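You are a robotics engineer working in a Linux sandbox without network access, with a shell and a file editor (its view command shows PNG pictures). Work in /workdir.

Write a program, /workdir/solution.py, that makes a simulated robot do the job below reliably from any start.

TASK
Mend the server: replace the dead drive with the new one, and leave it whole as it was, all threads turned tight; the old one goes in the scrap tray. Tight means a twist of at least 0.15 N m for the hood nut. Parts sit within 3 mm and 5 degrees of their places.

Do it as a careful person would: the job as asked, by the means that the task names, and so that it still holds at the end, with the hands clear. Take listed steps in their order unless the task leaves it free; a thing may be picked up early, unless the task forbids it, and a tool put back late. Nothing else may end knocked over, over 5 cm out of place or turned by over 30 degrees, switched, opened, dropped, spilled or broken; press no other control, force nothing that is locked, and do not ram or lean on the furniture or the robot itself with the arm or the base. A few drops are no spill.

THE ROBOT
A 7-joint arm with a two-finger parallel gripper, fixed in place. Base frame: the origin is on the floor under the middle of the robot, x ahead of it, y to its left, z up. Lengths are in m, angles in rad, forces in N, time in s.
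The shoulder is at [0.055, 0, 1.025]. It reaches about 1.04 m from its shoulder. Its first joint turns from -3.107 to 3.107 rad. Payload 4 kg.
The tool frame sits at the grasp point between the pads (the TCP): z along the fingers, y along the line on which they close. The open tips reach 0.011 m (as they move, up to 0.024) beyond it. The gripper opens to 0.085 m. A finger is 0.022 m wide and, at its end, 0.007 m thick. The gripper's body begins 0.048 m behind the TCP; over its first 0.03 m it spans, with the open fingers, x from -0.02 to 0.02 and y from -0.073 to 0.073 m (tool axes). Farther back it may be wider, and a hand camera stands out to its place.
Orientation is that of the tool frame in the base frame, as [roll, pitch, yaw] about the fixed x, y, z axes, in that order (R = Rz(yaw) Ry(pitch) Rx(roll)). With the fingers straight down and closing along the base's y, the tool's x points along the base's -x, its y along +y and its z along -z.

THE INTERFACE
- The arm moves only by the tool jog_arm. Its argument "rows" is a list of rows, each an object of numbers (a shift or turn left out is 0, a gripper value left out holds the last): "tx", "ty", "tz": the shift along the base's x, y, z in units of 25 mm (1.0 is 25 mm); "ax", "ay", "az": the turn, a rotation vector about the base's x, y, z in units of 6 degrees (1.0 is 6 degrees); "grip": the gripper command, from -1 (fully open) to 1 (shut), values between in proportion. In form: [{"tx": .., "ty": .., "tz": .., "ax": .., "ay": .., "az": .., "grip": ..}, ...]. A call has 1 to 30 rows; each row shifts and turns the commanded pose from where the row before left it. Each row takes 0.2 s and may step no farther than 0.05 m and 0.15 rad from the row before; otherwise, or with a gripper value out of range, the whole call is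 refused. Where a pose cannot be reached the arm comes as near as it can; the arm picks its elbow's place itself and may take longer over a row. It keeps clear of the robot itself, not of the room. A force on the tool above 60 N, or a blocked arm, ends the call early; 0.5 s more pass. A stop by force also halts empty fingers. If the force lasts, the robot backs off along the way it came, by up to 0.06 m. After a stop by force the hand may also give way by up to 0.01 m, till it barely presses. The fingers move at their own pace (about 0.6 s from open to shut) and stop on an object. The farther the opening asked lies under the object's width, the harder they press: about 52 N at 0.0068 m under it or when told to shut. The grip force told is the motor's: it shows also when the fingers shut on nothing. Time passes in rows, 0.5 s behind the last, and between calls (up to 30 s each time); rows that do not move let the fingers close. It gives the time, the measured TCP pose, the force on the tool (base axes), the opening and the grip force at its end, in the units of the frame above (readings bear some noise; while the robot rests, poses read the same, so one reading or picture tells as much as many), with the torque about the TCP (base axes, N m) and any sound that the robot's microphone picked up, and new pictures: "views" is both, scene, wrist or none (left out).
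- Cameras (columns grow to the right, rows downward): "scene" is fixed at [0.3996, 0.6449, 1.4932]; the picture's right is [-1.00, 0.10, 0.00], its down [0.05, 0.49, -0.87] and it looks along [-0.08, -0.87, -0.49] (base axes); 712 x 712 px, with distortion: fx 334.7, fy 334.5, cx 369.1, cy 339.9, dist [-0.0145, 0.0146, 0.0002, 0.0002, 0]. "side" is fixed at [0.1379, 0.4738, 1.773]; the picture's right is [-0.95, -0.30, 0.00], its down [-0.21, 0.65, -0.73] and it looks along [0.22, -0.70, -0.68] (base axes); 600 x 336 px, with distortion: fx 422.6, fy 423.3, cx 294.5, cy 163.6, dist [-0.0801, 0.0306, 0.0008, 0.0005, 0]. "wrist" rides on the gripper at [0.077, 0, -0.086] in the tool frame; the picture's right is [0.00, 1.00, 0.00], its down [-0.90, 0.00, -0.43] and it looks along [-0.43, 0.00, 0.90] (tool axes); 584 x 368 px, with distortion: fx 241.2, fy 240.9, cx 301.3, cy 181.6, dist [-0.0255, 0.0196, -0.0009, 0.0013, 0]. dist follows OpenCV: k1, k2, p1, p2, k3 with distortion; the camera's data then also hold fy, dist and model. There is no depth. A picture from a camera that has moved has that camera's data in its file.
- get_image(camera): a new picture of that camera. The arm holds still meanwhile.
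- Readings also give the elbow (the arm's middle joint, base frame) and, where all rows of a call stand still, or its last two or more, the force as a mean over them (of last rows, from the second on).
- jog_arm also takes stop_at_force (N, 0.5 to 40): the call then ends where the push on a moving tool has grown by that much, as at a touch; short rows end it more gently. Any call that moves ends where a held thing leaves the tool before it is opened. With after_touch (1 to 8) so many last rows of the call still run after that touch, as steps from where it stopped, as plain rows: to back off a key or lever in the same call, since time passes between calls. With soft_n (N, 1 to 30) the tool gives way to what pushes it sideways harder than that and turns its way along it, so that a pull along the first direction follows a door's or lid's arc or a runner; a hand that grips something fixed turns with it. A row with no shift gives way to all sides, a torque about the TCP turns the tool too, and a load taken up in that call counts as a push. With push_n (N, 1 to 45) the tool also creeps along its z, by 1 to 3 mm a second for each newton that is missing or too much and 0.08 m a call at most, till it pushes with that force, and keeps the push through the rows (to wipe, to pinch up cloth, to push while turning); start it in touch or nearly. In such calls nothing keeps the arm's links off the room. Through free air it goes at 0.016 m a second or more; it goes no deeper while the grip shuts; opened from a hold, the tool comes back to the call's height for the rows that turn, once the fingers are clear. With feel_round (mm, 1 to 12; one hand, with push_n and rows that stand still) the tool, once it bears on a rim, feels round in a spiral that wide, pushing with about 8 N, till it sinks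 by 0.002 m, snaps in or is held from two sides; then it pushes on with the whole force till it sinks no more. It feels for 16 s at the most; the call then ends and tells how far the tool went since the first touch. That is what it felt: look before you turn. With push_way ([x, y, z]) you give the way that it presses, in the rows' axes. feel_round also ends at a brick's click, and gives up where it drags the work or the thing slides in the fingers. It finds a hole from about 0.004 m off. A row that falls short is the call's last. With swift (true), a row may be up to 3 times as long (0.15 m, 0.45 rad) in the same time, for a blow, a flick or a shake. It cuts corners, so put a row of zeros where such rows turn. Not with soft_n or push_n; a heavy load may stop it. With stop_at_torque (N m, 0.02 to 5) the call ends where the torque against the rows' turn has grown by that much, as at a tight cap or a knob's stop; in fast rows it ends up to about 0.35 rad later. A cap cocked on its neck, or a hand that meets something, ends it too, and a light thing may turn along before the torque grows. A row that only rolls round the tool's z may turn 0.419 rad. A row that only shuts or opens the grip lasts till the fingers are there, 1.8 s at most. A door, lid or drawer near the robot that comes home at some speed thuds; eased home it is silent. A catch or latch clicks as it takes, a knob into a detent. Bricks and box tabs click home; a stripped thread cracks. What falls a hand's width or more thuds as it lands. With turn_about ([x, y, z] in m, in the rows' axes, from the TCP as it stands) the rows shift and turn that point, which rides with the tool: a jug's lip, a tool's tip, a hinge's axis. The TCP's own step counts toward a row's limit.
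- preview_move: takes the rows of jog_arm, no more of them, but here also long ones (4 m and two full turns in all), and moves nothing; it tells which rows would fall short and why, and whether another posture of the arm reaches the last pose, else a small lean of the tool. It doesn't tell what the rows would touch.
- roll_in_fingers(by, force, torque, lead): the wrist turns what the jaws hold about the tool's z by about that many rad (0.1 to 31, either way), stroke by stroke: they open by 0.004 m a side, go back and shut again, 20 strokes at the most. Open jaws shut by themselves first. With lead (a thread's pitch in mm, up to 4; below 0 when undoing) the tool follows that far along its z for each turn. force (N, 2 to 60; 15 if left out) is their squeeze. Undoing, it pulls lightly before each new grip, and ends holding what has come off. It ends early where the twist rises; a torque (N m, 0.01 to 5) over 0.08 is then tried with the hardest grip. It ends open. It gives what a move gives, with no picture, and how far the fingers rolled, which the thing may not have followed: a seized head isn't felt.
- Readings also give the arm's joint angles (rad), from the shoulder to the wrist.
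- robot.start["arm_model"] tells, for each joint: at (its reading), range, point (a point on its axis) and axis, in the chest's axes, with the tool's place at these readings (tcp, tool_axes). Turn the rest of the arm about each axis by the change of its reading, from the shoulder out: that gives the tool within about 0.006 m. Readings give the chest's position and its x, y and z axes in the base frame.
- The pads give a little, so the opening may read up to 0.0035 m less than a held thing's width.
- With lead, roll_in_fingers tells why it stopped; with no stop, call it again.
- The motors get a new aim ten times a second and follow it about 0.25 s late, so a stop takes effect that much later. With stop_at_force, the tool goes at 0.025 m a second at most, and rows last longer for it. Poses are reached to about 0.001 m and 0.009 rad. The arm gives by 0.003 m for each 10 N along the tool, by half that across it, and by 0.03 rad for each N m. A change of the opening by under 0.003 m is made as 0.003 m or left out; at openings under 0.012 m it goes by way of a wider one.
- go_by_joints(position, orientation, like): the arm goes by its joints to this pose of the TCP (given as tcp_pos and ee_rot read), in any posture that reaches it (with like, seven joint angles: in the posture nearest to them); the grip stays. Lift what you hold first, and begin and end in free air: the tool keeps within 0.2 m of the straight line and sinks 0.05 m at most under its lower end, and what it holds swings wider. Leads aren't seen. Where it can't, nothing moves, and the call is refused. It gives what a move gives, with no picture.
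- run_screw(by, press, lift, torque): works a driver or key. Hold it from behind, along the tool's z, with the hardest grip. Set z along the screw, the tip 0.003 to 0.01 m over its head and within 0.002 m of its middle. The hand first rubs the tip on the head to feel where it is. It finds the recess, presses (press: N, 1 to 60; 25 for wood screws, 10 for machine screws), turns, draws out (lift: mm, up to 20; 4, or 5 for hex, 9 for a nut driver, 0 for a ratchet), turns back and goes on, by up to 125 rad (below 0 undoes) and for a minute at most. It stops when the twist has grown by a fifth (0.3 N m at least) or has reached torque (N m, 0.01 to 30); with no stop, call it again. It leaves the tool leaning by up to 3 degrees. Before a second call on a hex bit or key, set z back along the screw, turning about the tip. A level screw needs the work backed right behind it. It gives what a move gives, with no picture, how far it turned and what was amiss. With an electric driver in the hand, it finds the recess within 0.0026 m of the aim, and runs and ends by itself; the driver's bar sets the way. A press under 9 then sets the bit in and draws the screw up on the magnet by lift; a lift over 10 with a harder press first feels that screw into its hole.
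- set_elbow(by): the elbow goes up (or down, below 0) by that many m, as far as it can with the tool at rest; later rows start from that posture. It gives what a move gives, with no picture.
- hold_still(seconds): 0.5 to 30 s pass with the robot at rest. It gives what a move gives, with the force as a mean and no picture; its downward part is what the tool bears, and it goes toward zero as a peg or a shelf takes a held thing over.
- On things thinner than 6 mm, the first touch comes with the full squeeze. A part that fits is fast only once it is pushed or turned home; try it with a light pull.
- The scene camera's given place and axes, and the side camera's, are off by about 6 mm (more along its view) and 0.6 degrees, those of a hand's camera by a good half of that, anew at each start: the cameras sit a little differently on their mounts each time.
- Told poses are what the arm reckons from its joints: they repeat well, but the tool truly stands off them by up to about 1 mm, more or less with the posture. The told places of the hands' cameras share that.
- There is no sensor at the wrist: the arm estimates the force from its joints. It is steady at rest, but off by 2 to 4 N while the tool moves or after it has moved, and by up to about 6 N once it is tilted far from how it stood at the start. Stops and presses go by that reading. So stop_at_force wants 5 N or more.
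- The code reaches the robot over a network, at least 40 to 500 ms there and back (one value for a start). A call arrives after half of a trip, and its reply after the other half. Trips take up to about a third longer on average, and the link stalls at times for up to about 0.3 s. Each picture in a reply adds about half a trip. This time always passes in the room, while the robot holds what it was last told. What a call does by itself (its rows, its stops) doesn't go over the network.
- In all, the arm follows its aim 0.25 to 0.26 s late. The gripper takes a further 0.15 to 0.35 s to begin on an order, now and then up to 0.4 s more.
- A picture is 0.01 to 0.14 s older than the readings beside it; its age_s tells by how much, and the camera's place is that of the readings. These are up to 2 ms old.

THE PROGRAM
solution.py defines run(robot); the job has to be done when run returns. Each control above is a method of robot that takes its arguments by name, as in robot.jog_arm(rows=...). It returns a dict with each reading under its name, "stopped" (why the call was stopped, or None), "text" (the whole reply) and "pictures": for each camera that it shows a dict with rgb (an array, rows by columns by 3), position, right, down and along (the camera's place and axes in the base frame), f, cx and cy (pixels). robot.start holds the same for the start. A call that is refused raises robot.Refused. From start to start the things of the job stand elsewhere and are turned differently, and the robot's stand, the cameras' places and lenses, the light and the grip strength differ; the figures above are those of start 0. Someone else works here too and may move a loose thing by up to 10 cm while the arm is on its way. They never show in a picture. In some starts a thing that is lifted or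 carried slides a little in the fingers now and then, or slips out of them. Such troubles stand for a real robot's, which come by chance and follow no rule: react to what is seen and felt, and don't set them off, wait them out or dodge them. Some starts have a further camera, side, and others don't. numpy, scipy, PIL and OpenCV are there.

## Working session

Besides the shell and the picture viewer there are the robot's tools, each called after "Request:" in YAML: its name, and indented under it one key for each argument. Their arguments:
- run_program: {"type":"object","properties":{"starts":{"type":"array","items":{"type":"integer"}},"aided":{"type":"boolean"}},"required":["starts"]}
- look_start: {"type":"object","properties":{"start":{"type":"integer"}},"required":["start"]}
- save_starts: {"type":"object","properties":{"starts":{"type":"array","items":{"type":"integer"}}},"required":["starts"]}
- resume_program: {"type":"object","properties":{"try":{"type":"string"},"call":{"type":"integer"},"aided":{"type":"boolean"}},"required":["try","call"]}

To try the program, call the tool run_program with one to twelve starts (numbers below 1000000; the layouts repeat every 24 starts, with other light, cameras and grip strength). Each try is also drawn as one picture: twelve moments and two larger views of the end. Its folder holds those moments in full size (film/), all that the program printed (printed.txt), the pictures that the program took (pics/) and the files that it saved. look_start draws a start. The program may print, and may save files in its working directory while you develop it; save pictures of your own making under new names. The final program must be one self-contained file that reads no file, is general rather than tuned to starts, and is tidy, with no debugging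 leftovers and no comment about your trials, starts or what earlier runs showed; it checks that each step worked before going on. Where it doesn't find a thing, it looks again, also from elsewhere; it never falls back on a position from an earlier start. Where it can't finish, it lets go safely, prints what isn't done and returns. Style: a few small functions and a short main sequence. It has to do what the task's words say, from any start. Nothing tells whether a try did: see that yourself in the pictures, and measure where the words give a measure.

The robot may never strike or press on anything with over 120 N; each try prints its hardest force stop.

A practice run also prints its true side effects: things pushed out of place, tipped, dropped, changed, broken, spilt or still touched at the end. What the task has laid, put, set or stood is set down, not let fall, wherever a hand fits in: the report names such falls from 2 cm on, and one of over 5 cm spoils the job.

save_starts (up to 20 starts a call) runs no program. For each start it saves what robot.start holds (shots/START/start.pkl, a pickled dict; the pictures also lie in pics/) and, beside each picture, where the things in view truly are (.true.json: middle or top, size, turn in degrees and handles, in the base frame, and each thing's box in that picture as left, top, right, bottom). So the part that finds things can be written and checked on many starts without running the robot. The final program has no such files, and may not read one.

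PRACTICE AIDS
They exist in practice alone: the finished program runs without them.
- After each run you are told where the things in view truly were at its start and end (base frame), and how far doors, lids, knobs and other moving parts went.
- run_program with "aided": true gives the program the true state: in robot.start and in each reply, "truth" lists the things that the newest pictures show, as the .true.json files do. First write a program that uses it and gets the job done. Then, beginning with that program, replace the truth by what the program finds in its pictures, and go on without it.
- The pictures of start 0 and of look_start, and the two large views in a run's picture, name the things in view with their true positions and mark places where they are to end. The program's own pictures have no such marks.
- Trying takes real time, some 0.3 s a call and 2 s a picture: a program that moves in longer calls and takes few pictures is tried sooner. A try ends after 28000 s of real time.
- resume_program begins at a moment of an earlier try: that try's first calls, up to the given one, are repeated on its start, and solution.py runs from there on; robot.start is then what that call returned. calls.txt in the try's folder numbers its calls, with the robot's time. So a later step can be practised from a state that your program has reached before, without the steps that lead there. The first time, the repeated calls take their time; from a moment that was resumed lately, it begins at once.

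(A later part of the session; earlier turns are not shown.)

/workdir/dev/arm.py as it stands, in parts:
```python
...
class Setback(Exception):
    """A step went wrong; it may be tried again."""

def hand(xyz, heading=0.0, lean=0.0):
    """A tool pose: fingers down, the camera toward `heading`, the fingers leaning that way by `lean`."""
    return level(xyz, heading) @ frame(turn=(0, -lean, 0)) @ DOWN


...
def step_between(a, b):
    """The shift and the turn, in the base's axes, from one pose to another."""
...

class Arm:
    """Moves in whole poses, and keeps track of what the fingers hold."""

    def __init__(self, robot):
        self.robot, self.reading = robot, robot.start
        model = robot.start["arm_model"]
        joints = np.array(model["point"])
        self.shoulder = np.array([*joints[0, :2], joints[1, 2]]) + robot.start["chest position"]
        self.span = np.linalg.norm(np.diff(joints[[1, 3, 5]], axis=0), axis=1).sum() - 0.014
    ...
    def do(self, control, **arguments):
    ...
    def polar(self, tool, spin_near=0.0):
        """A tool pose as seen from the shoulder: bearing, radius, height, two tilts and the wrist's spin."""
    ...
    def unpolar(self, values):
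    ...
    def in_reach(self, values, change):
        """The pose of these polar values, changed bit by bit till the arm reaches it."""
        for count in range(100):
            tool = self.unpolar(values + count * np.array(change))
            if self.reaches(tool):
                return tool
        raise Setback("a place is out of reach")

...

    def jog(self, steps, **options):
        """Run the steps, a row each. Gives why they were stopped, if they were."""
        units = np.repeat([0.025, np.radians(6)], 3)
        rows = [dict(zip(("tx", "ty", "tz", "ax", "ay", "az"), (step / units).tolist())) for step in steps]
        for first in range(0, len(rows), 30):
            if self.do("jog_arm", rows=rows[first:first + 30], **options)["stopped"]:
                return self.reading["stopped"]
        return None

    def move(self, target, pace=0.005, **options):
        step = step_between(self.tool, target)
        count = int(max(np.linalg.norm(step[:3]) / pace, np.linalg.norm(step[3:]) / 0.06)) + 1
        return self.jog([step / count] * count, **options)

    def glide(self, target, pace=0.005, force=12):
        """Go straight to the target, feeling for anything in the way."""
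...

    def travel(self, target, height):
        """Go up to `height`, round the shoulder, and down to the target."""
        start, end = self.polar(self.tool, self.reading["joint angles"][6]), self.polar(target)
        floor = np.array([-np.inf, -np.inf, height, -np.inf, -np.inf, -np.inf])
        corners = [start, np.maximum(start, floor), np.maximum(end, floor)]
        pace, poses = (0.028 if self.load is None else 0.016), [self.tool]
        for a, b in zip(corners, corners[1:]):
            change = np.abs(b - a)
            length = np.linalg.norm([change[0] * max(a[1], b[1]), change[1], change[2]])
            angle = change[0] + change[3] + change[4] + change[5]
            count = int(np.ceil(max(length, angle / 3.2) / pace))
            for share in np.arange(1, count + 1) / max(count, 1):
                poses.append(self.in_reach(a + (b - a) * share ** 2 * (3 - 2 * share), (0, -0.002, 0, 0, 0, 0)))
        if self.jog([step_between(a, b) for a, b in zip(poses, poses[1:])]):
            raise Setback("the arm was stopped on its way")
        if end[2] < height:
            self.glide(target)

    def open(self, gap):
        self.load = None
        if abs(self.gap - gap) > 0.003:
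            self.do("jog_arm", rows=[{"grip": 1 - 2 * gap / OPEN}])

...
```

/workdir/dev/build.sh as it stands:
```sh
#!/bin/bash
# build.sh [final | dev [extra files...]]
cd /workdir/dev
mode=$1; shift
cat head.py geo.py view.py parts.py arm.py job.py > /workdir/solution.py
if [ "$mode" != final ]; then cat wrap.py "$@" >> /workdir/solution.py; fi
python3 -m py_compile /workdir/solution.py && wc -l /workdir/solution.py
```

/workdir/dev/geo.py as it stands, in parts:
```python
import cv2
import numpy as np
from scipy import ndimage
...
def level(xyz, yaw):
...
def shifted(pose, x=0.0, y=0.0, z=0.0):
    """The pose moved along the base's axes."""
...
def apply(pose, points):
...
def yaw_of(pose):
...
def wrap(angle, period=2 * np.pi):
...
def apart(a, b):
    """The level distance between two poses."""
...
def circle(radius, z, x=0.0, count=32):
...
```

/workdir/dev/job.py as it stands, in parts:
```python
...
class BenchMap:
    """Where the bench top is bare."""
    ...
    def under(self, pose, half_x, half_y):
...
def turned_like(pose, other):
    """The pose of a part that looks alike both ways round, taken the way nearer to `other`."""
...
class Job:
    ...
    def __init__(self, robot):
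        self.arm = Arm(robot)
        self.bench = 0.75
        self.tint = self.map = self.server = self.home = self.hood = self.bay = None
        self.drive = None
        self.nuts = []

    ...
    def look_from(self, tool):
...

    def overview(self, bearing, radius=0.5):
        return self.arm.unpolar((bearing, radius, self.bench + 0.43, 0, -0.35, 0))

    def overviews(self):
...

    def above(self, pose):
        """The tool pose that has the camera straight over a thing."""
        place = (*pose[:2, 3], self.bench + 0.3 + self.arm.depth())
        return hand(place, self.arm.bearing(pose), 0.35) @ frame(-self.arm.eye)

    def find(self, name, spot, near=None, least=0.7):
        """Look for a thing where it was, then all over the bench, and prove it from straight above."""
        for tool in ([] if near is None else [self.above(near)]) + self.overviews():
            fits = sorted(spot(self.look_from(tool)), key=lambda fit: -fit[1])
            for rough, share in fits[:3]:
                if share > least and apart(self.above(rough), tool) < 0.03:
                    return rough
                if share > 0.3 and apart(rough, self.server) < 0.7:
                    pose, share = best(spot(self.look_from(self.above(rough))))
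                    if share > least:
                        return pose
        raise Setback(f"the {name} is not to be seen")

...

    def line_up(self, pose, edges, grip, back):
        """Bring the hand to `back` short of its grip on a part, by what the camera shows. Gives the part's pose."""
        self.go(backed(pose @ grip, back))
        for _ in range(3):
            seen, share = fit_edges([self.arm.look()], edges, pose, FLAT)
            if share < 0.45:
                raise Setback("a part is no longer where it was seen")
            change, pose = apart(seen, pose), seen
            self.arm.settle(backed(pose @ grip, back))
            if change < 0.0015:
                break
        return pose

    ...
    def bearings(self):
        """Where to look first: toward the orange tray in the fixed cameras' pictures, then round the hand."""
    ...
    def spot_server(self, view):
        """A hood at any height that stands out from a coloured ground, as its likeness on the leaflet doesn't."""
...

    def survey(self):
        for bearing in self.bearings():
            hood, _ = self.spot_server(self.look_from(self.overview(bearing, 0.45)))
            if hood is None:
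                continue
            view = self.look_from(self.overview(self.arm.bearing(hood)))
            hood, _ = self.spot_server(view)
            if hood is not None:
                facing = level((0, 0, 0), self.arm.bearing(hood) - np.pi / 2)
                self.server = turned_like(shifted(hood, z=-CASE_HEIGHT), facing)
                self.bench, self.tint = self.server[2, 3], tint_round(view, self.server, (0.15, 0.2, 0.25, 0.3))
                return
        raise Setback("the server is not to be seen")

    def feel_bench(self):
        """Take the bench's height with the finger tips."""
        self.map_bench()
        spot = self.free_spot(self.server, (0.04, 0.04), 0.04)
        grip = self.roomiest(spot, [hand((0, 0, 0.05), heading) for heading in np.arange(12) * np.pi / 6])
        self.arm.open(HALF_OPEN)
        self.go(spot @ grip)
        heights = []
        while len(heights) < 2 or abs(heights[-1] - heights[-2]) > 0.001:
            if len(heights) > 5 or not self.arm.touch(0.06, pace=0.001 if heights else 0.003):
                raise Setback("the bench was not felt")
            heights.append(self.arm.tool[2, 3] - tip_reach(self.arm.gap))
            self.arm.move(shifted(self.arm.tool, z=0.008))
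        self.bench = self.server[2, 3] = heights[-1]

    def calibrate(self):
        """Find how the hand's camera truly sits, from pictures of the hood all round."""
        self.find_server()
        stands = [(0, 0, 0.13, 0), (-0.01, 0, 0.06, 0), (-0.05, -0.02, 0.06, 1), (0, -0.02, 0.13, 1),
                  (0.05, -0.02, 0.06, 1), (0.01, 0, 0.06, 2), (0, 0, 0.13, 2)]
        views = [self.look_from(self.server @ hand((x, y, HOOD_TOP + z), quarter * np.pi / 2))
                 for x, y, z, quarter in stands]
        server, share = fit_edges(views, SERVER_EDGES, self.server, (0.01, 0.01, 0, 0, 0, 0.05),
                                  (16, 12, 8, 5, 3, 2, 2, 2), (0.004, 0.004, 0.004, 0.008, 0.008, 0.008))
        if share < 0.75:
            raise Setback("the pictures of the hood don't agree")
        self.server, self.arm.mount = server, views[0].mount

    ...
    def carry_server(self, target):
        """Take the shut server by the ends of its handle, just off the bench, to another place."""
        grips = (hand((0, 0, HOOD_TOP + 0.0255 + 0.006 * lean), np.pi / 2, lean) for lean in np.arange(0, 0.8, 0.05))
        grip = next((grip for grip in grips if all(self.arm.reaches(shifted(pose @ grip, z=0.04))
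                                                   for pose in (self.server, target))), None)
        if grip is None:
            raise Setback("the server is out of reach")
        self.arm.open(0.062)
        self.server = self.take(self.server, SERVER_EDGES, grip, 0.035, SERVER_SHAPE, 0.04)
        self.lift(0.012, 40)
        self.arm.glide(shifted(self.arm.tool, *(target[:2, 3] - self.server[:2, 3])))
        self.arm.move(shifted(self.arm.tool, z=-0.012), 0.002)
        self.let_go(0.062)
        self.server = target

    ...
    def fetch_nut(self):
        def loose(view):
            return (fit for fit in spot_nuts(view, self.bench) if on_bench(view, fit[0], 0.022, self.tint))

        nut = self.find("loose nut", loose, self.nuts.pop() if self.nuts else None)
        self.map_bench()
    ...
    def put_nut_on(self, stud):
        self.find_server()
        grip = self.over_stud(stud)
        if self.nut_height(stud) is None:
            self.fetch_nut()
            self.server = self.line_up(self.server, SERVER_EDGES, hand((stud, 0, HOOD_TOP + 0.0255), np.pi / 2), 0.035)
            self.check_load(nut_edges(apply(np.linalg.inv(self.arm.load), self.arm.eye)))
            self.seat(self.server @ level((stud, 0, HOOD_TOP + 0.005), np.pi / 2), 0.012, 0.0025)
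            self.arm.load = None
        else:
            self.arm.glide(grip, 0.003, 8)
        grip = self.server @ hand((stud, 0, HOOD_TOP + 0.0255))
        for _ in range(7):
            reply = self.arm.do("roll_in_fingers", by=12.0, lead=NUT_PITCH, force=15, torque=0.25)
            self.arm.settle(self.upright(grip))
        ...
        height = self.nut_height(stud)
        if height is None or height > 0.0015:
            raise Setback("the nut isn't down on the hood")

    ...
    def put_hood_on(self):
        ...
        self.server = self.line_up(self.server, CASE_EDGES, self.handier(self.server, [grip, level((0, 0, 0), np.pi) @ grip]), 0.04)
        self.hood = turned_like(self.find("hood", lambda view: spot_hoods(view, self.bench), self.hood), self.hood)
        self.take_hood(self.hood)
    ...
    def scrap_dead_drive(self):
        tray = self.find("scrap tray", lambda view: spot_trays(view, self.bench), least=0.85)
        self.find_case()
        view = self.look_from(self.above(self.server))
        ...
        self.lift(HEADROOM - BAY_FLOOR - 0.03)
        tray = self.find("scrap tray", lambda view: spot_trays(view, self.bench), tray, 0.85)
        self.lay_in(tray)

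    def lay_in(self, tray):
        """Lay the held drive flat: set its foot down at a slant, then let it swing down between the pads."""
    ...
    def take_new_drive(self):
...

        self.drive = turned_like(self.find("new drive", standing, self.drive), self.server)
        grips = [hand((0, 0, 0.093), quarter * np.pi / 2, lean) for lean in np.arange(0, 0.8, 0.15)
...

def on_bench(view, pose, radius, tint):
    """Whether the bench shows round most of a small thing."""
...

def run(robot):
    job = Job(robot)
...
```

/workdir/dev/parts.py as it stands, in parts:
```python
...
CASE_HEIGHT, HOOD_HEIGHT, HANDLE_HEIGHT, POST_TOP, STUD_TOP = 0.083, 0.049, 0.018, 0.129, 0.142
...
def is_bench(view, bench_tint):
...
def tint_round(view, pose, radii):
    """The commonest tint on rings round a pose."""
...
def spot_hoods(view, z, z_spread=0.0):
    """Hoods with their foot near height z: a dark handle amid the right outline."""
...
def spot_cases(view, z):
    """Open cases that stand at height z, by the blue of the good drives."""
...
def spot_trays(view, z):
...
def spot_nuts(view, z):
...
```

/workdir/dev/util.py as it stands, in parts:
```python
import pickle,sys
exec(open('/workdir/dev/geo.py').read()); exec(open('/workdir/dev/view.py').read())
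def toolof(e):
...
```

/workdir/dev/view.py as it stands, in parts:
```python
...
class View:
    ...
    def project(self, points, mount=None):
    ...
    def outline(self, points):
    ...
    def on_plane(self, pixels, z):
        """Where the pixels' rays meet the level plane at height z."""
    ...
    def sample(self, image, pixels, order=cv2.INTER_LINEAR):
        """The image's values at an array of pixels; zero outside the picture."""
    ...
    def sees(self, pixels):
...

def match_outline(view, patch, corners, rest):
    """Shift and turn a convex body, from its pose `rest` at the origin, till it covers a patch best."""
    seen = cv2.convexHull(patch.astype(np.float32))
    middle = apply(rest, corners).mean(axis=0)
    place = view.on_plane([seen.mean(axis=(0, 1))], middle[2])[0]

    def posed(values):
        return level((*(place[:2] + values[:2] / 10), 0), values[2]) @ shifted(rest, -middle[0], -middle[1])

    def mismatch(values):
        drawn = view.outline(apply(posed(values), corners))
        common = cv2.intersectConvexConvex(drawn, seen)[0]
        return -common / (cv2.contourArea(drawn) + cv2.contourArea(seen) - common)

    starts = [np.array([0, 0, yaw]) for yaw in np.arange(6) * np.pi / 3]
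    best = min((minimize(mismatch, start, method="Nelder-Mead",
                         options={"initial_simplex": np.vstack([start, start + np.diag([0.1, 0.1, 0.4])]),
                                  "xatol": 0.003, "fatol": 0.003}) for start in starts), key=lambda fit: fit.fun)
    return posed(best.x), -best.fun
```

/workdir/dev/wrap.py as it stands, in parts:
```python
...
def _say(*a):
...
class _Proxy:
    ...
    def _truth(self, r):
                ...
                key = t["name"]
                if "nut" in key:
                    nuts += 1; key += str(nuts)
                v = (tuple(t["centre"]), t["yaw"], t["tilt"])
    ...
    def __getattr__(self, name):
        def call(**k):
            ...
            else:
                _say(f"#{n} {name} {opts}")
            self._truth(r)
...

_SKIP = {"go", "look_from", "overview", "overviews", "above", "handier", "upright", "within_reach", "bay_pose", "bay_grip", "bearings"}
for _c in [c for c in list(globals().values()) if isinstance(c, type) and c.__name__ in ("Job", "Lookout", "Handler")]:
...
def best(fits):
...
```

View /workdir/pics/a.jpg

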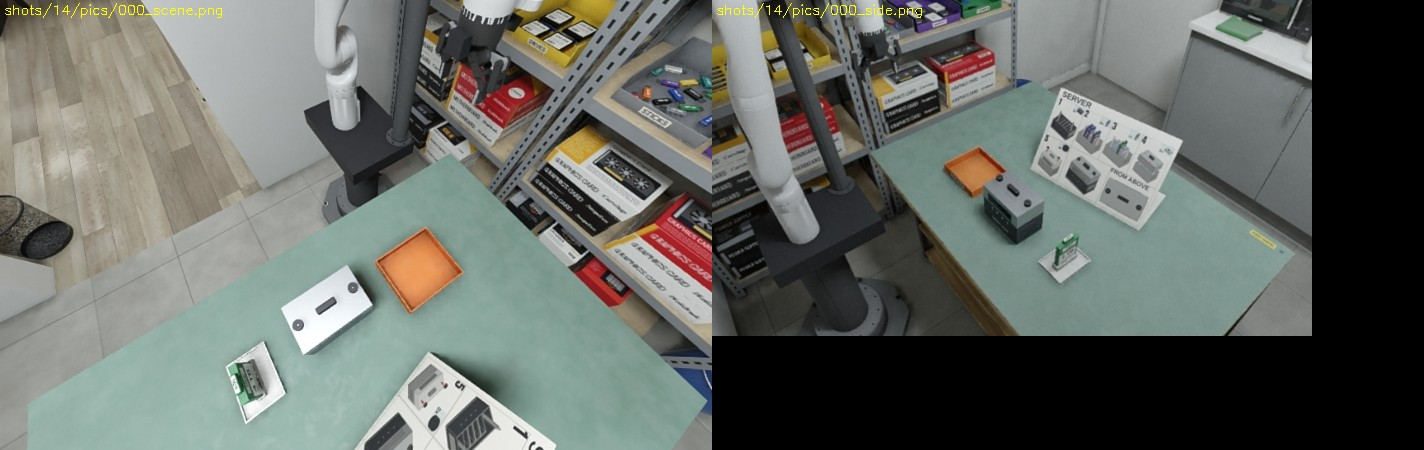

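```bash
cd /workdir; cat > dev/e9.py <<'E'

def MAIN(robot):
    arm = Arm(robot)
    units = np.repeat([0.025, np.radians(6)], 3)
    def prev(poses):
        poses = [arm.tool] + poses
        rows = [dict(zip(("tx", "ty", "tz", "ax", "ay", "az"), (step_between(a, b) / units).tolist())) for a, b in zip(poses, poses[1:])]
        return robot.preview_move(rows=rows)
    s = arm.polar(arm.tool, arm.reading["joint angles"][6])
    print(np.round(s, 3))
    def path(*c):
        c = [s] + [np.array(x, float) for x in c]
        return [arm.unpolar(a + (b - a) * k) for a, b in zip(c, c[1:]) for k in np.arange(1, 7) / 6]
    r = prev(path((1.34, 0.45, 1.17, 0, -0.35, 0)))
    print({k: v for k, v in r.items() if k not in ("text",)}); print(r["text"])
    for name, c in [("keep", [(1.34, s[1], s[2], 0, 0, s[5])]), ("keep1.0", [(1.0, s[1], s[2], 0, 0, s[5])]), ("r.45", [(1.0, 0.45, s[2], 0, 0, s[5])]), ("r.5", [(1.0, 0.5, s[2], 0, 0, s[5])]),
                    ("r.5 up", [(1.0, 0.5, 1.17, 0, 0, s[5])]), ("r.5 spin", [(1.0, 0.5, s[2], 0, 0, 0)]),("r.5 low", [(1.0, 0.5, 1.03, 0, 0, 0)]), ("r.6", [(1.0, 0.6, 1.05, 0, 0, 0)]),
                    ("ov", [(1.0, 0.6, 1.05, 0, 0, 0), (1.0, 0.5, 1.17, 0, -0.35, 0)]),
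                    ("ov2", [(1.0, 0.6, 1.05, 0, 0, 0), (1.0, 0.5, 1.17, 0, -0.35, 0), (1.53, 0.5, 1.17, 0, -0.35, 0)]),
                    ("ov3", [(1.0, 0.6, 1.05, 0, 0, 0), (1.0, 0.5, 1.17, 0, -0.35, 0), (1.34, 0.45, 1.17, 0, -0.35, 0)]),
                    ("tray", [(1.0, 0.6, 1.05, 0, 0, 0), (1.35, 0.55, 1.02, 0, -0.35, 0), (1.35, 0.55, 0.85, 0, -0.9, 0)]),
                    ]:
        print(name, prev(path(*c))["text"][:400].replace("\n", " | "))
E
dev/build.sh dev e9.py
```

```text
1256 /workdir/solution.py
```

Request:
run_program:
  starts: [14]
  aided: true

```text
start 14: the program ran to its end; ended at 1 s after 13 calls; force stops 0; side effects: none; picture: runs/012_start14/film.png
truly, at the start (base frame, m): server case middle [0.421, 0.535, 0.811], turned 0.0 degrees; server hood middle [0.421, 0.535, 0.856], turned 0.0 degrees; new drive middle [0.631, 0.556, 0.801], turned 0.0 degrees; hood nut middle [0.357, 0.535, 0.878], turned 0.0 degrees; hood nut middle [0.485, 0.535, 0.878], turned 0.0 degrees; scrap tray top [0.181, 0.564, 0.744], turned 0.0 degrees
truly, at the end (base frame, m): server case middle [0.421, 0.535, 0.811], turned 0.0 degrees; server hood middle [0.421, 0.535, 0.856], turned 0.0 degrees; new drive middle [0.631, 0.556, 0.801], turned 0.0 degrees; hood nut middle [0.357, 0.535, 0.878], turned 0.0 degrees; hood nut middle [0.485, 0.535, 0.878], turned 0.0 degrees; scrap tray top [0.181, 0.564, 0.744], turned 0.0 degrees
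[1.749 0.382 1.122 0.    0.002 1.393]
{'stopped': None, 'every row is in reach': '', 'truth': [{'name': 'server case', 'centre': [0.421, 0.535, 0.811], 'size': [0.16, 0.1, 0.142], 'yaw': 0.0, 'tilt': 0, 'foot_top_z': [0.74, 0.882]}, {'name': 'server hood', 'centre': [0.421, 0.535, 0.856], 'size': [0.16, 0.1, 0.067], 'yaw': 0.0, 'tilt': 0, 'foot_top_z': [0.823, 0.89]}, {'name': 'new drive', 'centre': [0.631, 0.556, 0.801], 'size': [0.015, 0.072, 0.115], 'yaw': 0.0, 'tilt': 0, 'foot_top_z': [0.744, 0.859]}, {'name': 'hood nut', 'centre': [0.357, 0.535, 0.878], 'size': [0.022, 0.022, 0.013], 'yaw': 0.0, 'tilt': 0, 'foot_top_z': [0.872, 0.885]}, {'name': 'hood nut', 'centre': [0.485, 0.535, 0.878], 'size': [0.022, 0.022, 0.013], 'yaw': 0.0, 'tilt': 0, 'foot_top_z': [0.872, 0.885]}, {'name': 'scrap tray', 'top': [0.181, 0.564, 0.744], 'size': [0.162, 0.142], 'yaw': 0.0}], 'pictures': {}}
every row is in reach
keep would fall short: row 2, 5 (row 2: the arm would meet the robot's body; short by 0.026 m and 0.07 rad; another posture of the arm reaches the last pose)
keep1.0 would fall short: row 1, 2, 4 (row 1: the arm would meet the robot's body; short by 0.034 m and 0.087 rad; another posture of the arm reaches the last pose)
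r.45 would fall short: row 1 (row 1: the arm would meet the robot's body; short by 0.034 m and 0.087 rad; another posture of the arm reaches the last pose)
r.5 would fall short: row 1 (row 1: the arm would meet the robot's body; short by 0.043 m and 0.105 rad; another posture of the arm reaches the last pose)
r.5 up would fall short: row 1 (row 1: the arm would meet the robot's body; short by 0.035 m and 0.087 rad; another posture of the arm reaches the last pose)
r.5 spin would fall short: row 1 (row 1: the arm would meet the robot's body; short by 0.043 m and 0.297 rad; another posture of the arm reaches the last pose)
r.5 low every row is in reach
r.6 every row is in reach
ov every row is in reach
ov2 would fall short: row 15 (row 15: the arm would meet the robot's body; short by 0.018 m and 0.035 rad; another posture of the arm reaches the last pose)
ov3 would fall short: row 16 (row 16: the arm would meet the robot's body; short by 0.028 m and 0.052 rad; another posture of the arm reaches the last pose)
tray every row is in reach
```

```bash
cd /workdir; python3 - <<'E'
import re
def sub(f, a, b, n=1):
    s=open(f).read()
    assert s.count(a)>=1, (f,a)
    open(f,'w').write(s.replace(a,b) if n==0 else s.replace(a,b,n))
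# raster outline match
s=open('dev/view.py').read()
i=s.index('def match_outline')
s=s[:i]+'''def match_outline(view, patch, corners, rest):
    """Shift and turn a convex body, from its pose `rest` at the origin, till it covers a patch best."""
    def filled(hull):
        return cv2.fillConvexPoly(np.zeros_like(view.clear), np.int32(hull * 16), 1, shift=4) & view.clear

    def posed(values):
        return level((*(place[:2] + values[:2] / 10), 0), values[2]) @ shifted(rest, -middle[0], -middle[1])

    def mismatch(values):
        drawn = filled(view.outline(apply(posed(values), corners)))
        return -cv2.countNonZero(drawn & seen) / max(cv2.countNonZero(drawn | seen), 1)

    seen = filled(cv2.convexHull(patch.astype(np.float32)))
    middle = apply(rest, corners).mean(axis=0)
    place = view.on_plane([patch.mean(axis=0)], middle[2])[0]
    starts = [np.array([0, 0, yaw]) for yaw in np.arange(6) * np.pi / 3]
    fit = min((minimize(mismatch, start, method="Nelder-Mead",
                        options={"initial_simplex": np.vstack([start, start + np.diag([0.1, 0.1, 0.4])]),
                                 "xatol": 0.003, "fatol": 0.003}) for start in starts), key=lambda each: each.fun)
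    return posed(fit.x), -fit.fun
'''
open('dev/view.py','w').write(s)

s=open('dev/arm.py').read()
i=s.index('    def jog(self'); j=s.index('    def move(self')
s=s[:i]+'''    def jog(self, steps, **options):
        """Run the steps, a row each. Gives why they were stopped, if they were."""
        for first in range(0, len(steps), 30):
            if self.do("jog_arm", rows=rows_of(steps[first:first + 30]), **options)["stopped"]:
                return self.reading["stopped"]
        return None

'''+s[j:]
i=s.index('    def travel(self'); j=s.index('    def open(self')
s=s[:i]+'''    def path(self, corners):
        """Poses from the tool's own through corners that are given as polar values."""
        pace, poses = (0.028 if self.load is None else 0.016), [self.tool]
        for a, b in zip(corners, corners[1:]):
            change = np.abs(b - a)
            length = np.linalg.norm([change[0] * max(a[1], b[1]), change[1], change[2]])
            count = int(np.ceil(max(length, change[[0, 3, 4, 5]].sum() / 3.2) / pace))
            for share in np.arange(1, count + 1) / max(count, 1):
                poses.append(self.in_reach(a + (b - a) * share ** 2 * (3 - 2 * share), (0, -0.002, 0, 0, 0, 0)))
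        return poses

    def passable(self, poses):
        some = [poses[i] for i in np.unique(np.linspace(0, len(poses) - 1, 31).round().astype(int))]
        return len(some) < 2 or "robot's body" not in self.robot.preview_move(rows=rows_of(steps_along(some)))["text"]

    def travel(self, target, height):
        """Go up to `height`, round the shoulder, and down to the target; by a wider way if the robot's mast is near."""
        start, end = self.polar(self.tool, self.reading["joint angles"][6]), self.polar(target)
        floor = np.array([-np.inf, -np.inf, height, -np.inf, -np.inf, -np.inf])
        wide = np.array([end[0], 0.6, height + 0.11, 0, 0, end[5]])
        for by_way_of in ([], [wide]):
            poses = self.path([start, np.maximum(start, floor), *by_way_of, np.maximum(end, floor)])
            if self.passable(poses):
                break
        else:
            raise OutOfReach("the robot's own body is in the way")
        if self.jog(steps_along(poses)):
            raise Setback("the arm was stopped on its way")
        if end[2] < height:
            self.glide(target)

'''+s[j:]
s=s.replace('''def hand(xyz''','''class OutOfReach(Setback):
    """The arm can't get there, and hasn't moved."""


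def hand(xyz''')
s=s.replace('raise Setback("a place is out of reach")','raise OutOfReach("a place is too far off")')
s=s.replace('''class Arm:''','''def steps_along(poses):
    return [step_between(a, b) for a, b in zip(poses, poses[1:])]


def rows_of(steps):
    units = np.repeat([0.025, np.radians(6)], 3)
    return [dict(zip(("tx", "ty", "tz", "ax", "ay", "az"), (step / units).tolist())) for step in steps]


class Arm:''')
open('dev/arm.py','w').write(s)

s=open('dev/job.py').read()
i=s.index('    def overview(self'); j=s.index('    def above(self')
s=s[:i]+'''    def overviews(self, bearings=None):
        """Pictures from high over the bench, at those of the bearings that the arm can get to."""
        for bearing in self.arm.bearing(self.server) + np.array([0, 0.55, -0.55]) if bearings is None else bearings:
            for radius, height in ((0.48, 0.43), (0.58, 0.32)):
                try:
                    view = self.look_from(self.arm.unpolar((bearing, radius, self.bench + height, 0, -0.35, 0)))
                except OutOfReach:
                    continue
                yield view
                break

'''+s[j:]
i=s.index('    def find(self'); j=s.index('    def line_up(self')
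s=s[:i]+'''    def find(self, name, spot, size, near=None, least=0.7):
        """Look for a thing where it was, then all over the bench, and prove it from straight above."""
        def seen(view):
            fits = [fit for fit in spot(view) if self.amid_bench(view, fit[0], size) and apart(fit[0], self.server) < 0.7]
            return sorted(fits, key=lambda fit: -fit[1])

        first = [] if near is None else [self.look_from(self.above(near))]
        for view in chain(first, self.overviews()):
            for rough, share in seen(view)[:3]:
                if share > least and view in first and apart(rough, near) < 0.03:
                    return rough
                if share > 0.5 * least:
                    pose, share = best(seen(self.look_from(self.above(rough))))
                    if share > least:
                        return pose
        raise Setback(f"the {name} is not to be seen")

    def amid_bench(self, view, pose, radius):
        """Whether the bench shows round a thing, as it doesn't round the pictures on the leaflet."""
        pixels = view.project(circle(radius, self.bench)[:, :3] + (*pose[:2, 3], 0))
        visible = view.sees(pixels)
        return view.sample(is_bench(view, self.tint).astype(np.float32), pixels)[visible].sum() > 0.3 * visible.sum()

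    def find_server(self, z_spread=0.0):
        hood = self.find("server", lambda view: spot_hoods(view, self.bench + CASE_HEIGHT, z_spread), 0.13, self.server)
        self.server = turned_like(level((*hood[:2, 3], self.bench), yaw_of(hood)), self.server)

    def find_case(self):
        case = self.find("open case", lambda view: spot_cases(view, self.bench), 0.13, self.server, 0.6)
        self.server = turned_like(case, self.server)

    def find_tray(self):
        self.tray = self.find("scrap tray", lambda view: spot_trays(view, self.bench), 0.13, self.tray, 0.85)

    def map_bench(self):
        self.map = BenchMap(list(self.overviews()), self.bench, self.tint)
        self.map.bare &= ~self.map.under(self.server, 0.08, 0.05)

'''+s[j:]
i=s.index('    def survey(self'); j=s.index('    def feel_bench(self')
s=s[:i]+'''    def survey(self):
        for glimpse in self.overviews(self.bearings()):
            hood, _ = self.spot_server(glimpse)
            for view in [] if hood is None else self.overviews([self.arm.bearing(hood)]):
                hood, _ = self.spot_server(view)
                if hood is not None:
                    facing = level((0, 0, 0), self.arm.bearing(hood) - np.pi / 2)
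                    self.server = turned_like(shifted(hood, z=-CASE_HEIGHT), facing)
                    self.bench, self.tint = self.server[2, 3], tint_round(view, self.server, (0.15, 0.2, 0.25, 0.3))
                    return
        raise Setback("the server is not to be seen")

'''+s[j:]
s=s.replace('''all round."""
        self.find_server()''','''all round."""
        self.find_server(z_spread=0.01)''')
s=s.replace('SERVER_SHAPE, 0.04)','SERVER_SHAPE, 0.044)')
s=s.replace('''        def loose(view):
            return (fit for fit in spot_nuts(view, self.bench) if on_bench(view, fit[0], 0.022, self.tint))

        nut = self.find("loose nut", loose, self.nuts.pop() if self.nuts else None)''','''        nut = self.find("loose nut", lambda view: spot_nuts(view, self.bench), 0.022, self.nuts.pop() if self.nuts else None)''')
s=s.replace('height > 0.0015','height > 0.003')
s=s.replace('lambda view: spot_hoods(view, self.bench), self.hood)','lambda view: spot_hoods(view, self.bench), 0.12, self.hood)')
s=s.replace('''        tray = self.find("scrap tray", lambda view: spot_trays(view, self.bench), least=0.85)
''','''        self.find_tray()
''')
s=s.replace('''        tray = self.find("scrap tray", lambda view: spot_trays(view, self.bench), tray, 0.85)
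        self.lay_in(tray)''','''        self.find_tray()
        self.lay_in(self.tray)''')
s=s.replace('self.find("new drive", standing, self.drive)','self.find("new drive", standing, 0.09, self.drive)')
s=s.replace("self.drive = None\n","self.drive = self.tray = None\n")
i=s.index('def on_bench('); j=s.index('def run(robot)')
s=s[:i]+s[j:]
open('dev/job.py','w').write(s)
sub('dev/geo.py','import cv2\n','from itertools import chain\n\nimport cv2\n')
sub('dev/wrap.py','"bearings"}','"bearings", "amid_bench"}')
sub('dev/wrap.py','''                _say(f"#{n} {name} {opts}")''','''                if name != "preview_move" or "every row" not in r["text"]:
                    _say(f"#{n} {name} {opts}", r["text"][:200] if name == "preview_move" else "")''')
sub('dev/wrap.py','''                if "nut" in key:
                    nuts += 1; key += str(nuts)''','''                if "server drive" in key:
                    continue
                if "nut" in key:
                    nuts += 1; key += str(nuts)''')
E
dev/build.sh dev
```

```text
1269 /workdir/solution.py
```

Request:
run_program:
  starts: [0,7,14,17,9,21]
  aided: true

```text
start 0: the program ran to its end; ended at 1005 s after 364 calls; force stops 0; side effects: array new is still touched; array case is still touched; picture: runs/013_start0/film.png
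truly, at the start (base frame, m): server case middle [0.441, -0.473, 0.811], turned -144.0 degrees; server hood middle [0.441, -0.473, 0.856], turned -144.0 degrees; new drive middle [0.247, -0.601, 0.801], turned -135.0 degrees; hood nut middle [0.493, -0.435, 0.878], turned -144.0 degrees; hood nut middle [0.389, -0.51, 0.878], turned -144.0 degrees; scrap tray top [0.573, -0.29, 0.744], turned -135.0 degrees
truly, at the end (base frame, m): server case middle [0.441, -0.473, 0.811], turned -144.0 degrees; server hood middle [0.341, -0.37, 0.774], turned -144.0 degrees; server drive middle [0.47, -0.452, 0.81], turned -144.0 degrees; server drive middle [0.451, -0.466, 0.81], turned -144.0 degrees; server drive middle [0.412, -0.494, 0.81], turned -144.0 degrees; new drive middle [0.432, -0.481, 0.81], turned -144.0 degrees; hood nut middle [0.382, -0.327, 0.746], turned -40.0 degrees; hood nut middle [0.297, -0.39, 0.746], turned -59.0 degrees; dead drive middle [0.565, -0.281, 0.751], turned -46.0 degrees; scrap tray top [0.573, -0.29, 0.744], turned -135.0 degrees; spare drive tray middle [0.248, -0.601, 0.752], turned -135.0 degrees; server leaflet middle [0.556, -0.704, 0.873], turned -120.0 degrees; scrap tray middle [0.573, -0.29, 0.757], turned -135.0 degrees; main board middle [0.631, -0.229, 0.514], turned -135.0 degrees
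Could not fit the new drive: the new drive didn't snap in.

start 7: the program ran to its end; ended at 122 s after 90 calls; force stops 0; side effects: none; picture: runs/013_start7/film.png
truly, at the start (base frame, m): server case middle [0.406, -0.604, 0.811], turned -124.0 degrees; server hood middle [0.406, -0.604, 0.856], turned -124.0 degrees; new drive middle [0.212, -0.707, 0.801], turned -135.0 degrees; hood nut middle [0.442, -0.551, 0.878], turned -124.0 degrees; hood nut middle [0.37, -0.658, 0.878], turned -124.0 degrees; scrap tray top [0.537, -0.396, 0.744], turned -135.0 degrees; scrap tray middle [0.537, -0.396, 0.757], turned -135.0 degrees
truly, at the end (base frame, m): server case middle [0.401, -0.598, 0.811], turned -125.0 degrees; server hood middle [0.401, -0.598, 0.856], turned -125.0 degrees; new drive middle [0.212, -0.707, 0.801], turned -135.0 degrees; hood nut middle [0.438, -0.546, 0.878], turned -125.0 degrees; hood nut middle [0.365, -0.651, 0.878], turned -125.0 degrees; scrap tray top [0.537, -0.396, 0.744], turned -135.0 degrees; spare drive tray middle [0.212, -0.707, 0.752], turned -135.0 degrees; scrap tray middle [0.537, -0.396, 0.757], turned -135.0 degrees; server leaflet middle [0.544, -0.82, 0.873], turned -129.0 degrees
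Could not bring the server within reach: the server is still out of reach.

start 14: the program ran to its end; ended at 423 s after 164 calls; force stops 0; side effects: none; picture: runs/013_start14/film.png
truly, at the start (base frame, m): server case middle [0.421, 0.535, 0.811], turned 0.0 degrees; server hood middle [0.421, 0.535, 0.856], turned 0.0 degrees; new drive middle [0.631, 0.556, 0.801], turned 0.0 degrees; hood nut middle [0.357, 0.535, 0.878], turned 0.0 degrees; hood nut middle [0.485, 0.535, 0.878], turned 0.0 degrees; scrap tray top [0.181, 0.564, 0.744], turned 0.0 degrees
truly, at the end (base frame, m): server case middle [0.412, 0.528, 0.811], turned 0.0 degrees; server hood middle [0.412, 0.528, 0.856], turned 0.0 degrees; new drive middle [0.631, 0.556, 0.801], turned 0.0 degrees; hood nut middle [0.35, 0.396, 0.746], turned 51.0 degrees; hood nut middle [0.476, 0.528, 0.878], turned 0.0 degrees; scrap tray top [0.181, 0.564, 0.744], turned 0.0 degrees; scrap tray middle [0.181, 0.564, 0.757], turned 0.0 degrees
Could not take the second nut off: the arm was stopped on its way.

start 17: the program ran to its end; ended at 822 s after 309 calls; force stops 0; side effects: none; picture: runs/013_start17/film.png
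truly, at the start (base frame, m): server case middle [0.214, -0.568, 0.811], turned 153.0 degrees; server hood middle [0.214, -0.568, 0.856], turned 153.0 degrees; new drive middle [0.0, -0.5, 0.801], turned 180.0 degrees; hood nut middle [0.271, -0.596, 0.878], turned 153.0 degrees; hood nut middle [0.157, -0.539, 0.878], turned 153.0 degrees; scrap tray top [0.45, -0.51, 0.744], turned 180.0 degrees; scrap tray middle [0.45, -0.51, 0.757], turned 180.0 degrees
truly, at the end (base frame, m): server case middle [0.214, -0.568, 0.811], turned 153.0 degrees; server hood middle [0.239, -0.422, 0.774], turned 154.0 degrees; server drive middle [0.246, -0.584, 0.81], turned 153.0 degrees; server drive middle [0.225, -0.573, 0.81], turned 153.0 degrees; server drive middle [0.182, -0.552, 0.81], turned 153.0 degrees; new drive middle [0.0, -0.5, 0.801], turned 180.0 degrees; hood nut middle [0.291, -0.461, 0.746], turned 117.0 degrees; hood nut middle [0.225, -0.405, 0.746], turned 109.0 degrees; dead drive middle [0.449, -0.499, 0.751], turned -87.0 degrees; scrap tray top [0.45, -0.51, 0.744], turned 180.0 degrees; spare drive tray middle [0.0, -0.5, 0.752], turned 180.0 degrees; server leaflet middle [0.187, -0.814, 0.873], turned 175.0 degrees
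Could not fit the new drive: the new drive is not to be seen.

start 9: the program ran to its end; ended at 954 s after 343 calls; force stops 1, the hardest at 60 N; side effects: array new is still touched; array case is still touched; picture: runs/013_start9/film.png
truly, at the start (base frame, m): server case middle [0.273, -0.537, 0.811], turned -180.0 degrees; server hood middle [0.273, -0.537, 0.856], turned -180.0 degrees; new drive middle [0.05, -0.45, 0.801], turned 180.0 degrees; hood nut middle [0.337, -0.537, 0.878], turned -180.0 degrees; hood nut middle [0.209, -0.537, 0.878], turned -180.0 degrees; scrap tray top [0.5, -0.46, 0.744], turned 180.0 degrees; scrap tray middle [0.5, -0.46, 0.757], turned 180.0 degrees
truly, at the end (base frame, m): server case middle [0.273, -0.537, 0.811], turned -180.0 degrees; server hood middle [0.316, -0.31, 0.774], turned -180.0 degrees; server drive middle [0.309, -0.537, 0.81], turned -180.0 degrees; server drive middle [0.285, -0.537, 0.81], turned -180.0 degrees; server drive middle [0.237, -0.537, 0.81], turned -180.0 degrees; new drive middle [0.261, -0.537, 0.81], turned -180.0 degrees; hood nut middle [0.335, -0.381, 0.746], turned 122.0 degrees; hood nut middle [0.21, -0.391, 0.746], turned 107.0 degrees; dead drive middle [0.502, -0.449, 0.751], turned -95.0 degrees; scrap tray top [0.5, -0.46, 0.744], turned -180.0 degrees; server leaflet middle [0.308, -0.731, 0.873], turned 173.0 degrees; spare drive tray middle [0.05, -0.45, 0.752], turned -180.0 degrees; scrap tray middle [0.5, -0.46, 0.757], turned -180.0 degrees; test frame middle [0.26, -0.5, 0.554], turned -180.0 degrees; test processor middle [0.02, -0.442, 0.494], turned -180.0 degrees
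Could not fit the new drive: the new drive didn't snap in.

start 21: the program ran to its end; ended at 134 s after 89 calls; force stops 0; side effects: none; picture: runs/013_start21/film.png
truly, at the start (base frame, m): server case middle [0.568, -0.486, 0.811], turned -133.0 degrees; server hood middle [0.568, -0.486, 0.856], turned -133.0 degrees; new drive middle [0.353, -0.636, 0.801], turned -135.0 degrees; hood nut middle [0.612, -0.439, 0.878], turned -133.0 degrees; hood nut middle [0.524, -0.532, 0.878], turned -133.0 degrees; scrap tray top [0.679, -0.325, 0.744], turned -135.0 degrees; scrap tray middle [0.679, -0.325, 0.757], turned -135.0 degrees
truly, at the end (base frame, m): server case middle [0.539, -0.467, 0.811], turned -133.0 degrees; server hood middle [0.539, -0.467, 0.856], turned -133.0 degrees; new drive middle [0.353, -0.636, 0.801], turned -135.0 degrees; hood nut middle [0.583, -0.42, 0.878], turned -133.0 degrees; hood nut middle [0.496, -0.514, 0.878], turned -133.0 degrees; scrap tray top [0.679, -0.325, 0.744], turned -135.0 degrees; scrap tray middle [0.679, -0.325, 0.757], turned -135.0 degrees; spare drive tray middle [0.353, -0.636, 0.752], turned -135.0 degrees; server leaflet middle [0.697, -0.675, 0.873], turned -148.0 degrees
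Could not bring the server within reach: the server is still out of reach.
```

```bash
cd /workdir; cat > dev/l.sh <<'E'
#!/bin/bash
# l.sh run_start from_pattern [lines] [cols]
f=/workdir/runs/${1/_/_start}/log.txt
awk -v p="$2" 'index($0,p){on=1} on' $f | sed -E 's/^ +//; s/ M\[[^]]*\]//; s/ q7 [-0-9.]+//; s/stop_at_force/saf/; s/the commanded pose is now the measured one//; s/, /,/g' | head -${3:-40} | cut -c1-${4:-200}
E
chmod +x dev/l.sh; dev/l.sh 013_0 "> lay_in" 28; echo ....; dev/l.sh 013_0 "> check_load" 40 330; echo; tail -8 runs/013_start9/log.txt | cut -c1-420
```

```text
> lay_in <0.5707,-0.2881,0.7393 y44.8 t0.000>
#269 t844 jog_arm x21  p[0.5577,-0.2756,0.989] F[-0.6,-1.1,-2.8] gap 0.072 gf 51.7 
TRUTH dead drive [0.578,-0.294,0.968] y135.0 t52
#270 t851 jog_arm x30 saf=12 p[0.5569,-0.2758,0.8416] F[0.9,0.6,-2.4] gap 0.072 gf 51.3 
TRUTH dead drive [0.577,-0.295,0.82] y135.0 t52
#271 t852 jog_arm x4 saf=12 p[0.5571,-0.2755,0.821] F[0.7,0.6,-4.2] gap 0.072 gf 51.5 
TRUTH dead drive [0.577,-0.294,0.8] y135.0 t52
#272 t856 jog_arm x13 saf=6 p[0.5571,-0.2752,0.8053] F[0.1,1.6,-3.0] gap 0.072 gf 51.3 stopped in row 12: the force on the tool changed by as much as was asked; the commanded pose now lies on the row'
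TRUTH dead drive [0.577,-0.294,0.784] y135.0 t53
#273 t857 jog_arm x4 saf=20 p[0.5563,-0.2738,0.8053] F[1.9,-1.0,3.2] gap 0.072 gf 51.2 
TRUTH dead drive [0.576,-0.293,0.784] y135.0 t53
#274 t860 jog_arm x8 saf=20 p[0.55,-0.268,0.7933] F[1.2,-1.0,3.9] gap 0.072 gf 50.9 
TRUTH dead drive [0.571,-0.288,0.775] y135.0 t64
#275 t861 jog_arm x5 saf=20 p[0.5478,-0.2654,0.7847] F[-1.1,-0.8,4.5] gap 0.072 gf 51.7 
TRUTH dead drive [0.569,-0.285,0.77] y135.0 t71
#276 t863 jog_arm x5 saf=20 p[0.5459,-0.2629,0.775] F[-2.3,-1.0,5.8] gap 0.072 gf 52.0 
TRUTH dead drive [0.567,-0.283,0.762] y134.0 t79
#277 t865 jog_arm x5 saf=20 p[0.5452,-0.2624,0.7674] F[-1.4,0.0,5.1] gap 0.072 gf 52.1 
TRUTH dead drive [0.566,-0.282,0.757] y135.0 t84
> let_go 0.0850
#278 t867 jog_arm grip=-1.00  p[0.5451,-0.2622,0.7672] F[1.1,-1.3,-2.0] gap 0.0853 gf 0.1 
TRUTH dead drive [0.565,-0.281,0.751] y-46.0 t90
#279 t869 jog_arm x6  p[0.5302,-0.246,0.7967] F[1.7,-2.4,-1.6] gap 0.0853 gf 0.1 
< let_go <0.5794,-0.2970,0.6891 y134.7 t0.555>
> fit_new_drive
> map_bench
#281 t873 jog_arm x17  p[0.3595,-0.3741,1.17] F[0.4,-1.3,-0.4] gap 0.0853 gf 0.0 
#282 get_image camera=wrist 
....
> check_load [(266,6)]
#323 get_image camera=wrist 
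best (<0.4287,-0.4810,0.9946 y-144.1 t0.062>,0.5116)
< check_load True
> seat <0.4307,-0.4798,0.7513 y-144.2 t0.000> 0.1480 0.0060
> lower <0.4307,-0.4798,0.7513 y-144.2 t0.000> 0.1480
#324 t942 jog_arm x1  p[0.431,-0.4779,0.99] F[0.8,-1.0,-3.0] gap 0.072 gf 51.6 
TRUTH new drive [0.43,-0.478,0.955] y-144.0 t3
#325 t942 jog_arm x1  p[0.4322,-0.4789,0.9904] F[0.4,0.7,-4.1] gap 0.072 gf 51.7 
TRUTH new drive [0.431,-0.48,0.955] y-144.0 t4
#326 t943 jog_arm x1  p[0.4313,-0.4778,0.9912] F[1.3,-0.1,-3.4] gap 0.072 gf 51.5 
TRUTH new drive [0.43,-0.478,0.956] y-144.0 t3
#327 t944 jog_arm x1  p[0.432,-0.4783,0.9906] F[0.5,0.3,-2.6] gap 0.072 gf 51.6 
TRUTH new drive [0.431,-0.479,0.955] y-144.0 t4
#328 t945 jog_arm x1  p[0.4318,-0.4782,0.9911] F[1.0,0.2,-3.5] gap 0.072 gf 51.0 
TRUTH new drive [0.431,-0.479,0.956] y-144.0 t3
#329 t952 jog_arm x30 saf=6 p[0.4314,-0.4778,0.9309] F[-1.6,-1.4,-0.7] gap 0.072 gf 51.4 
TRUTH new drive [0.431,-0.479,0.896] y-144.0 t3
#330 t956 jog_arm x30 saf=6 p[0.4313,-0.4785,0.9063] F[-1.1,-1.8,-2.4] gap 0.072 gf 52.1 stopped in row 16: the force on the tool changed by as much as was asked; the commanded pose now lies on the row's line,as far along as the tool got
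TRUTH new drive [0.43,-0.479,0.871] y-144.0 t3
#331 t958 jog_arm x30 saf=6 p[0.4314,-0.4786,0.9063] F[-0.6,-2.1,-2.4] gap 0.072 gf 50.9 stopped in row 3: the force on the tool changed by as much as was asked; the commanded pose now lies on the row's line,as far along as the tool got
< lower 0.0637
#332 t958 jog_arm x1  p[0.4315,-0.4789,0.9103] F[0.6,-1.0,-2.8] gap 0.072 gf 51.3 
TRUTH new drive [0.431,-0.48,0.875] y-144.0 t3
> lower <0.4297,-0.4805,0.7513 y-144.2 t0.000> 0.0677
#333 t959 jog_arm x1  p[0.4304,-0.4788,0.9102] F[0.1,-2.0,-2.8] gap 0.072 gf 51.5 
TRUTH new drive [0.43,-0.479,0.875] y-144.0 t3
#334 t960 jog_arm x1  p[0.4307,-0.4786,0.9106] F[0.7,-2.0,-4.1] gap 0.072 gf 51.4 
TRUTH new drive [0.429,-0.479,0.875] y-144.0 t4
#335 t961 jog_arm x1  p[0.4303,-0.4789,0.9094] F[1.5,-2.1,-3.0] gap 0.072 gf 51.4 
TRUTH new drive [0.429,-0.479,0.874] y-144.0 t3
#336 t962 jog_arm x1  p[0.4314,-0.479,0.911] F[-0.7,-0.9,-3.6] gap 0.072 gf 51.9 
TRUTH new drive [0.43,-0.48,0.876] y-144.0 t3
#337 t963 jog_arm x1  p[0.4306,-0.4789,0.9104] F[-0.9,-0.5,-2.5] gap 0.072 gf 51.9 
TRUTH new drive [0.429,-0.48,0.875] y-144.0 t4
#338 t965 jog_arm x30 saf=6 p[0.4303,-0.4789,0.9065] F[0.6,-0.9,-2.1] gap 0.072 gf 51.9 stopped in row 5: the force on the tool changed by as much as was asked; the commanded pose now lies on the row's line,as far along as the tool got
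TRUTH new drive [0.429,-0.48,0.871] y-144.0 t4
#339 t966 jog_arm x30 saf=6 p[0.4302,-0.4789,0.9065] F[0.7,-0.9,-1.7] gap 0.072 gf 51.6 stopped in row 3: the force on the tool changed by as much as was asked; the commanded pose now lies on the row's line,as far along as the tool got
< lower 0.0639
#340 t967 jog_arm x1  p[0.4303,-0.4791,0.9101] F[0.3,-1.6,-3.6] gap 0.072 gf 51.6 

      #341 t946 jog_arm x30 stop_at_force=6 p[0.2615, -0.5364, 0.8733] F[-0.1, 1.0, -0.8] M[-0.13, 0.0, 0.1] gap 0.0718 gf 42.5 q7 -1.573 
         TRUTH new drive [0.261, -0.537, 0.838] y-180.0 t0
      #342 t950 jog_arm x19 stop_at_force=6 p[0.2614, -0.5365, 0.8462] F[0.5, -0.3, 1.9] M[0.03, 0.07, 0.04] gap 0.0718 gf 41.8 q7 -1.555 stopped in row 15: the force on the tool changed by as much as was asked; the commanded pose now lies on the row's line, as far along as the tool got
         TRUTH new drive [0.261, -0.537, 0.811] y-180.0 t0
    < lower 0.0010
  #343 t954 jog_arm x25 push_n=45 p[0.2627, -0.5367, 0.8309] F[1.6, 3.1, 1.3] M[-0.12, 0.25, -0.1] gap 0.0718 gf 42.4 q7 -1.541 stopped in row 13: the force on the tool passed its limit at 60 N (the readings are from after the stop); the commanded pose is now the measured one
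     TRUTH new drive [0.261, -0.537, 0.81] y-180.0 t0
  ! fit_new_drive the new drive didn't snap in
```

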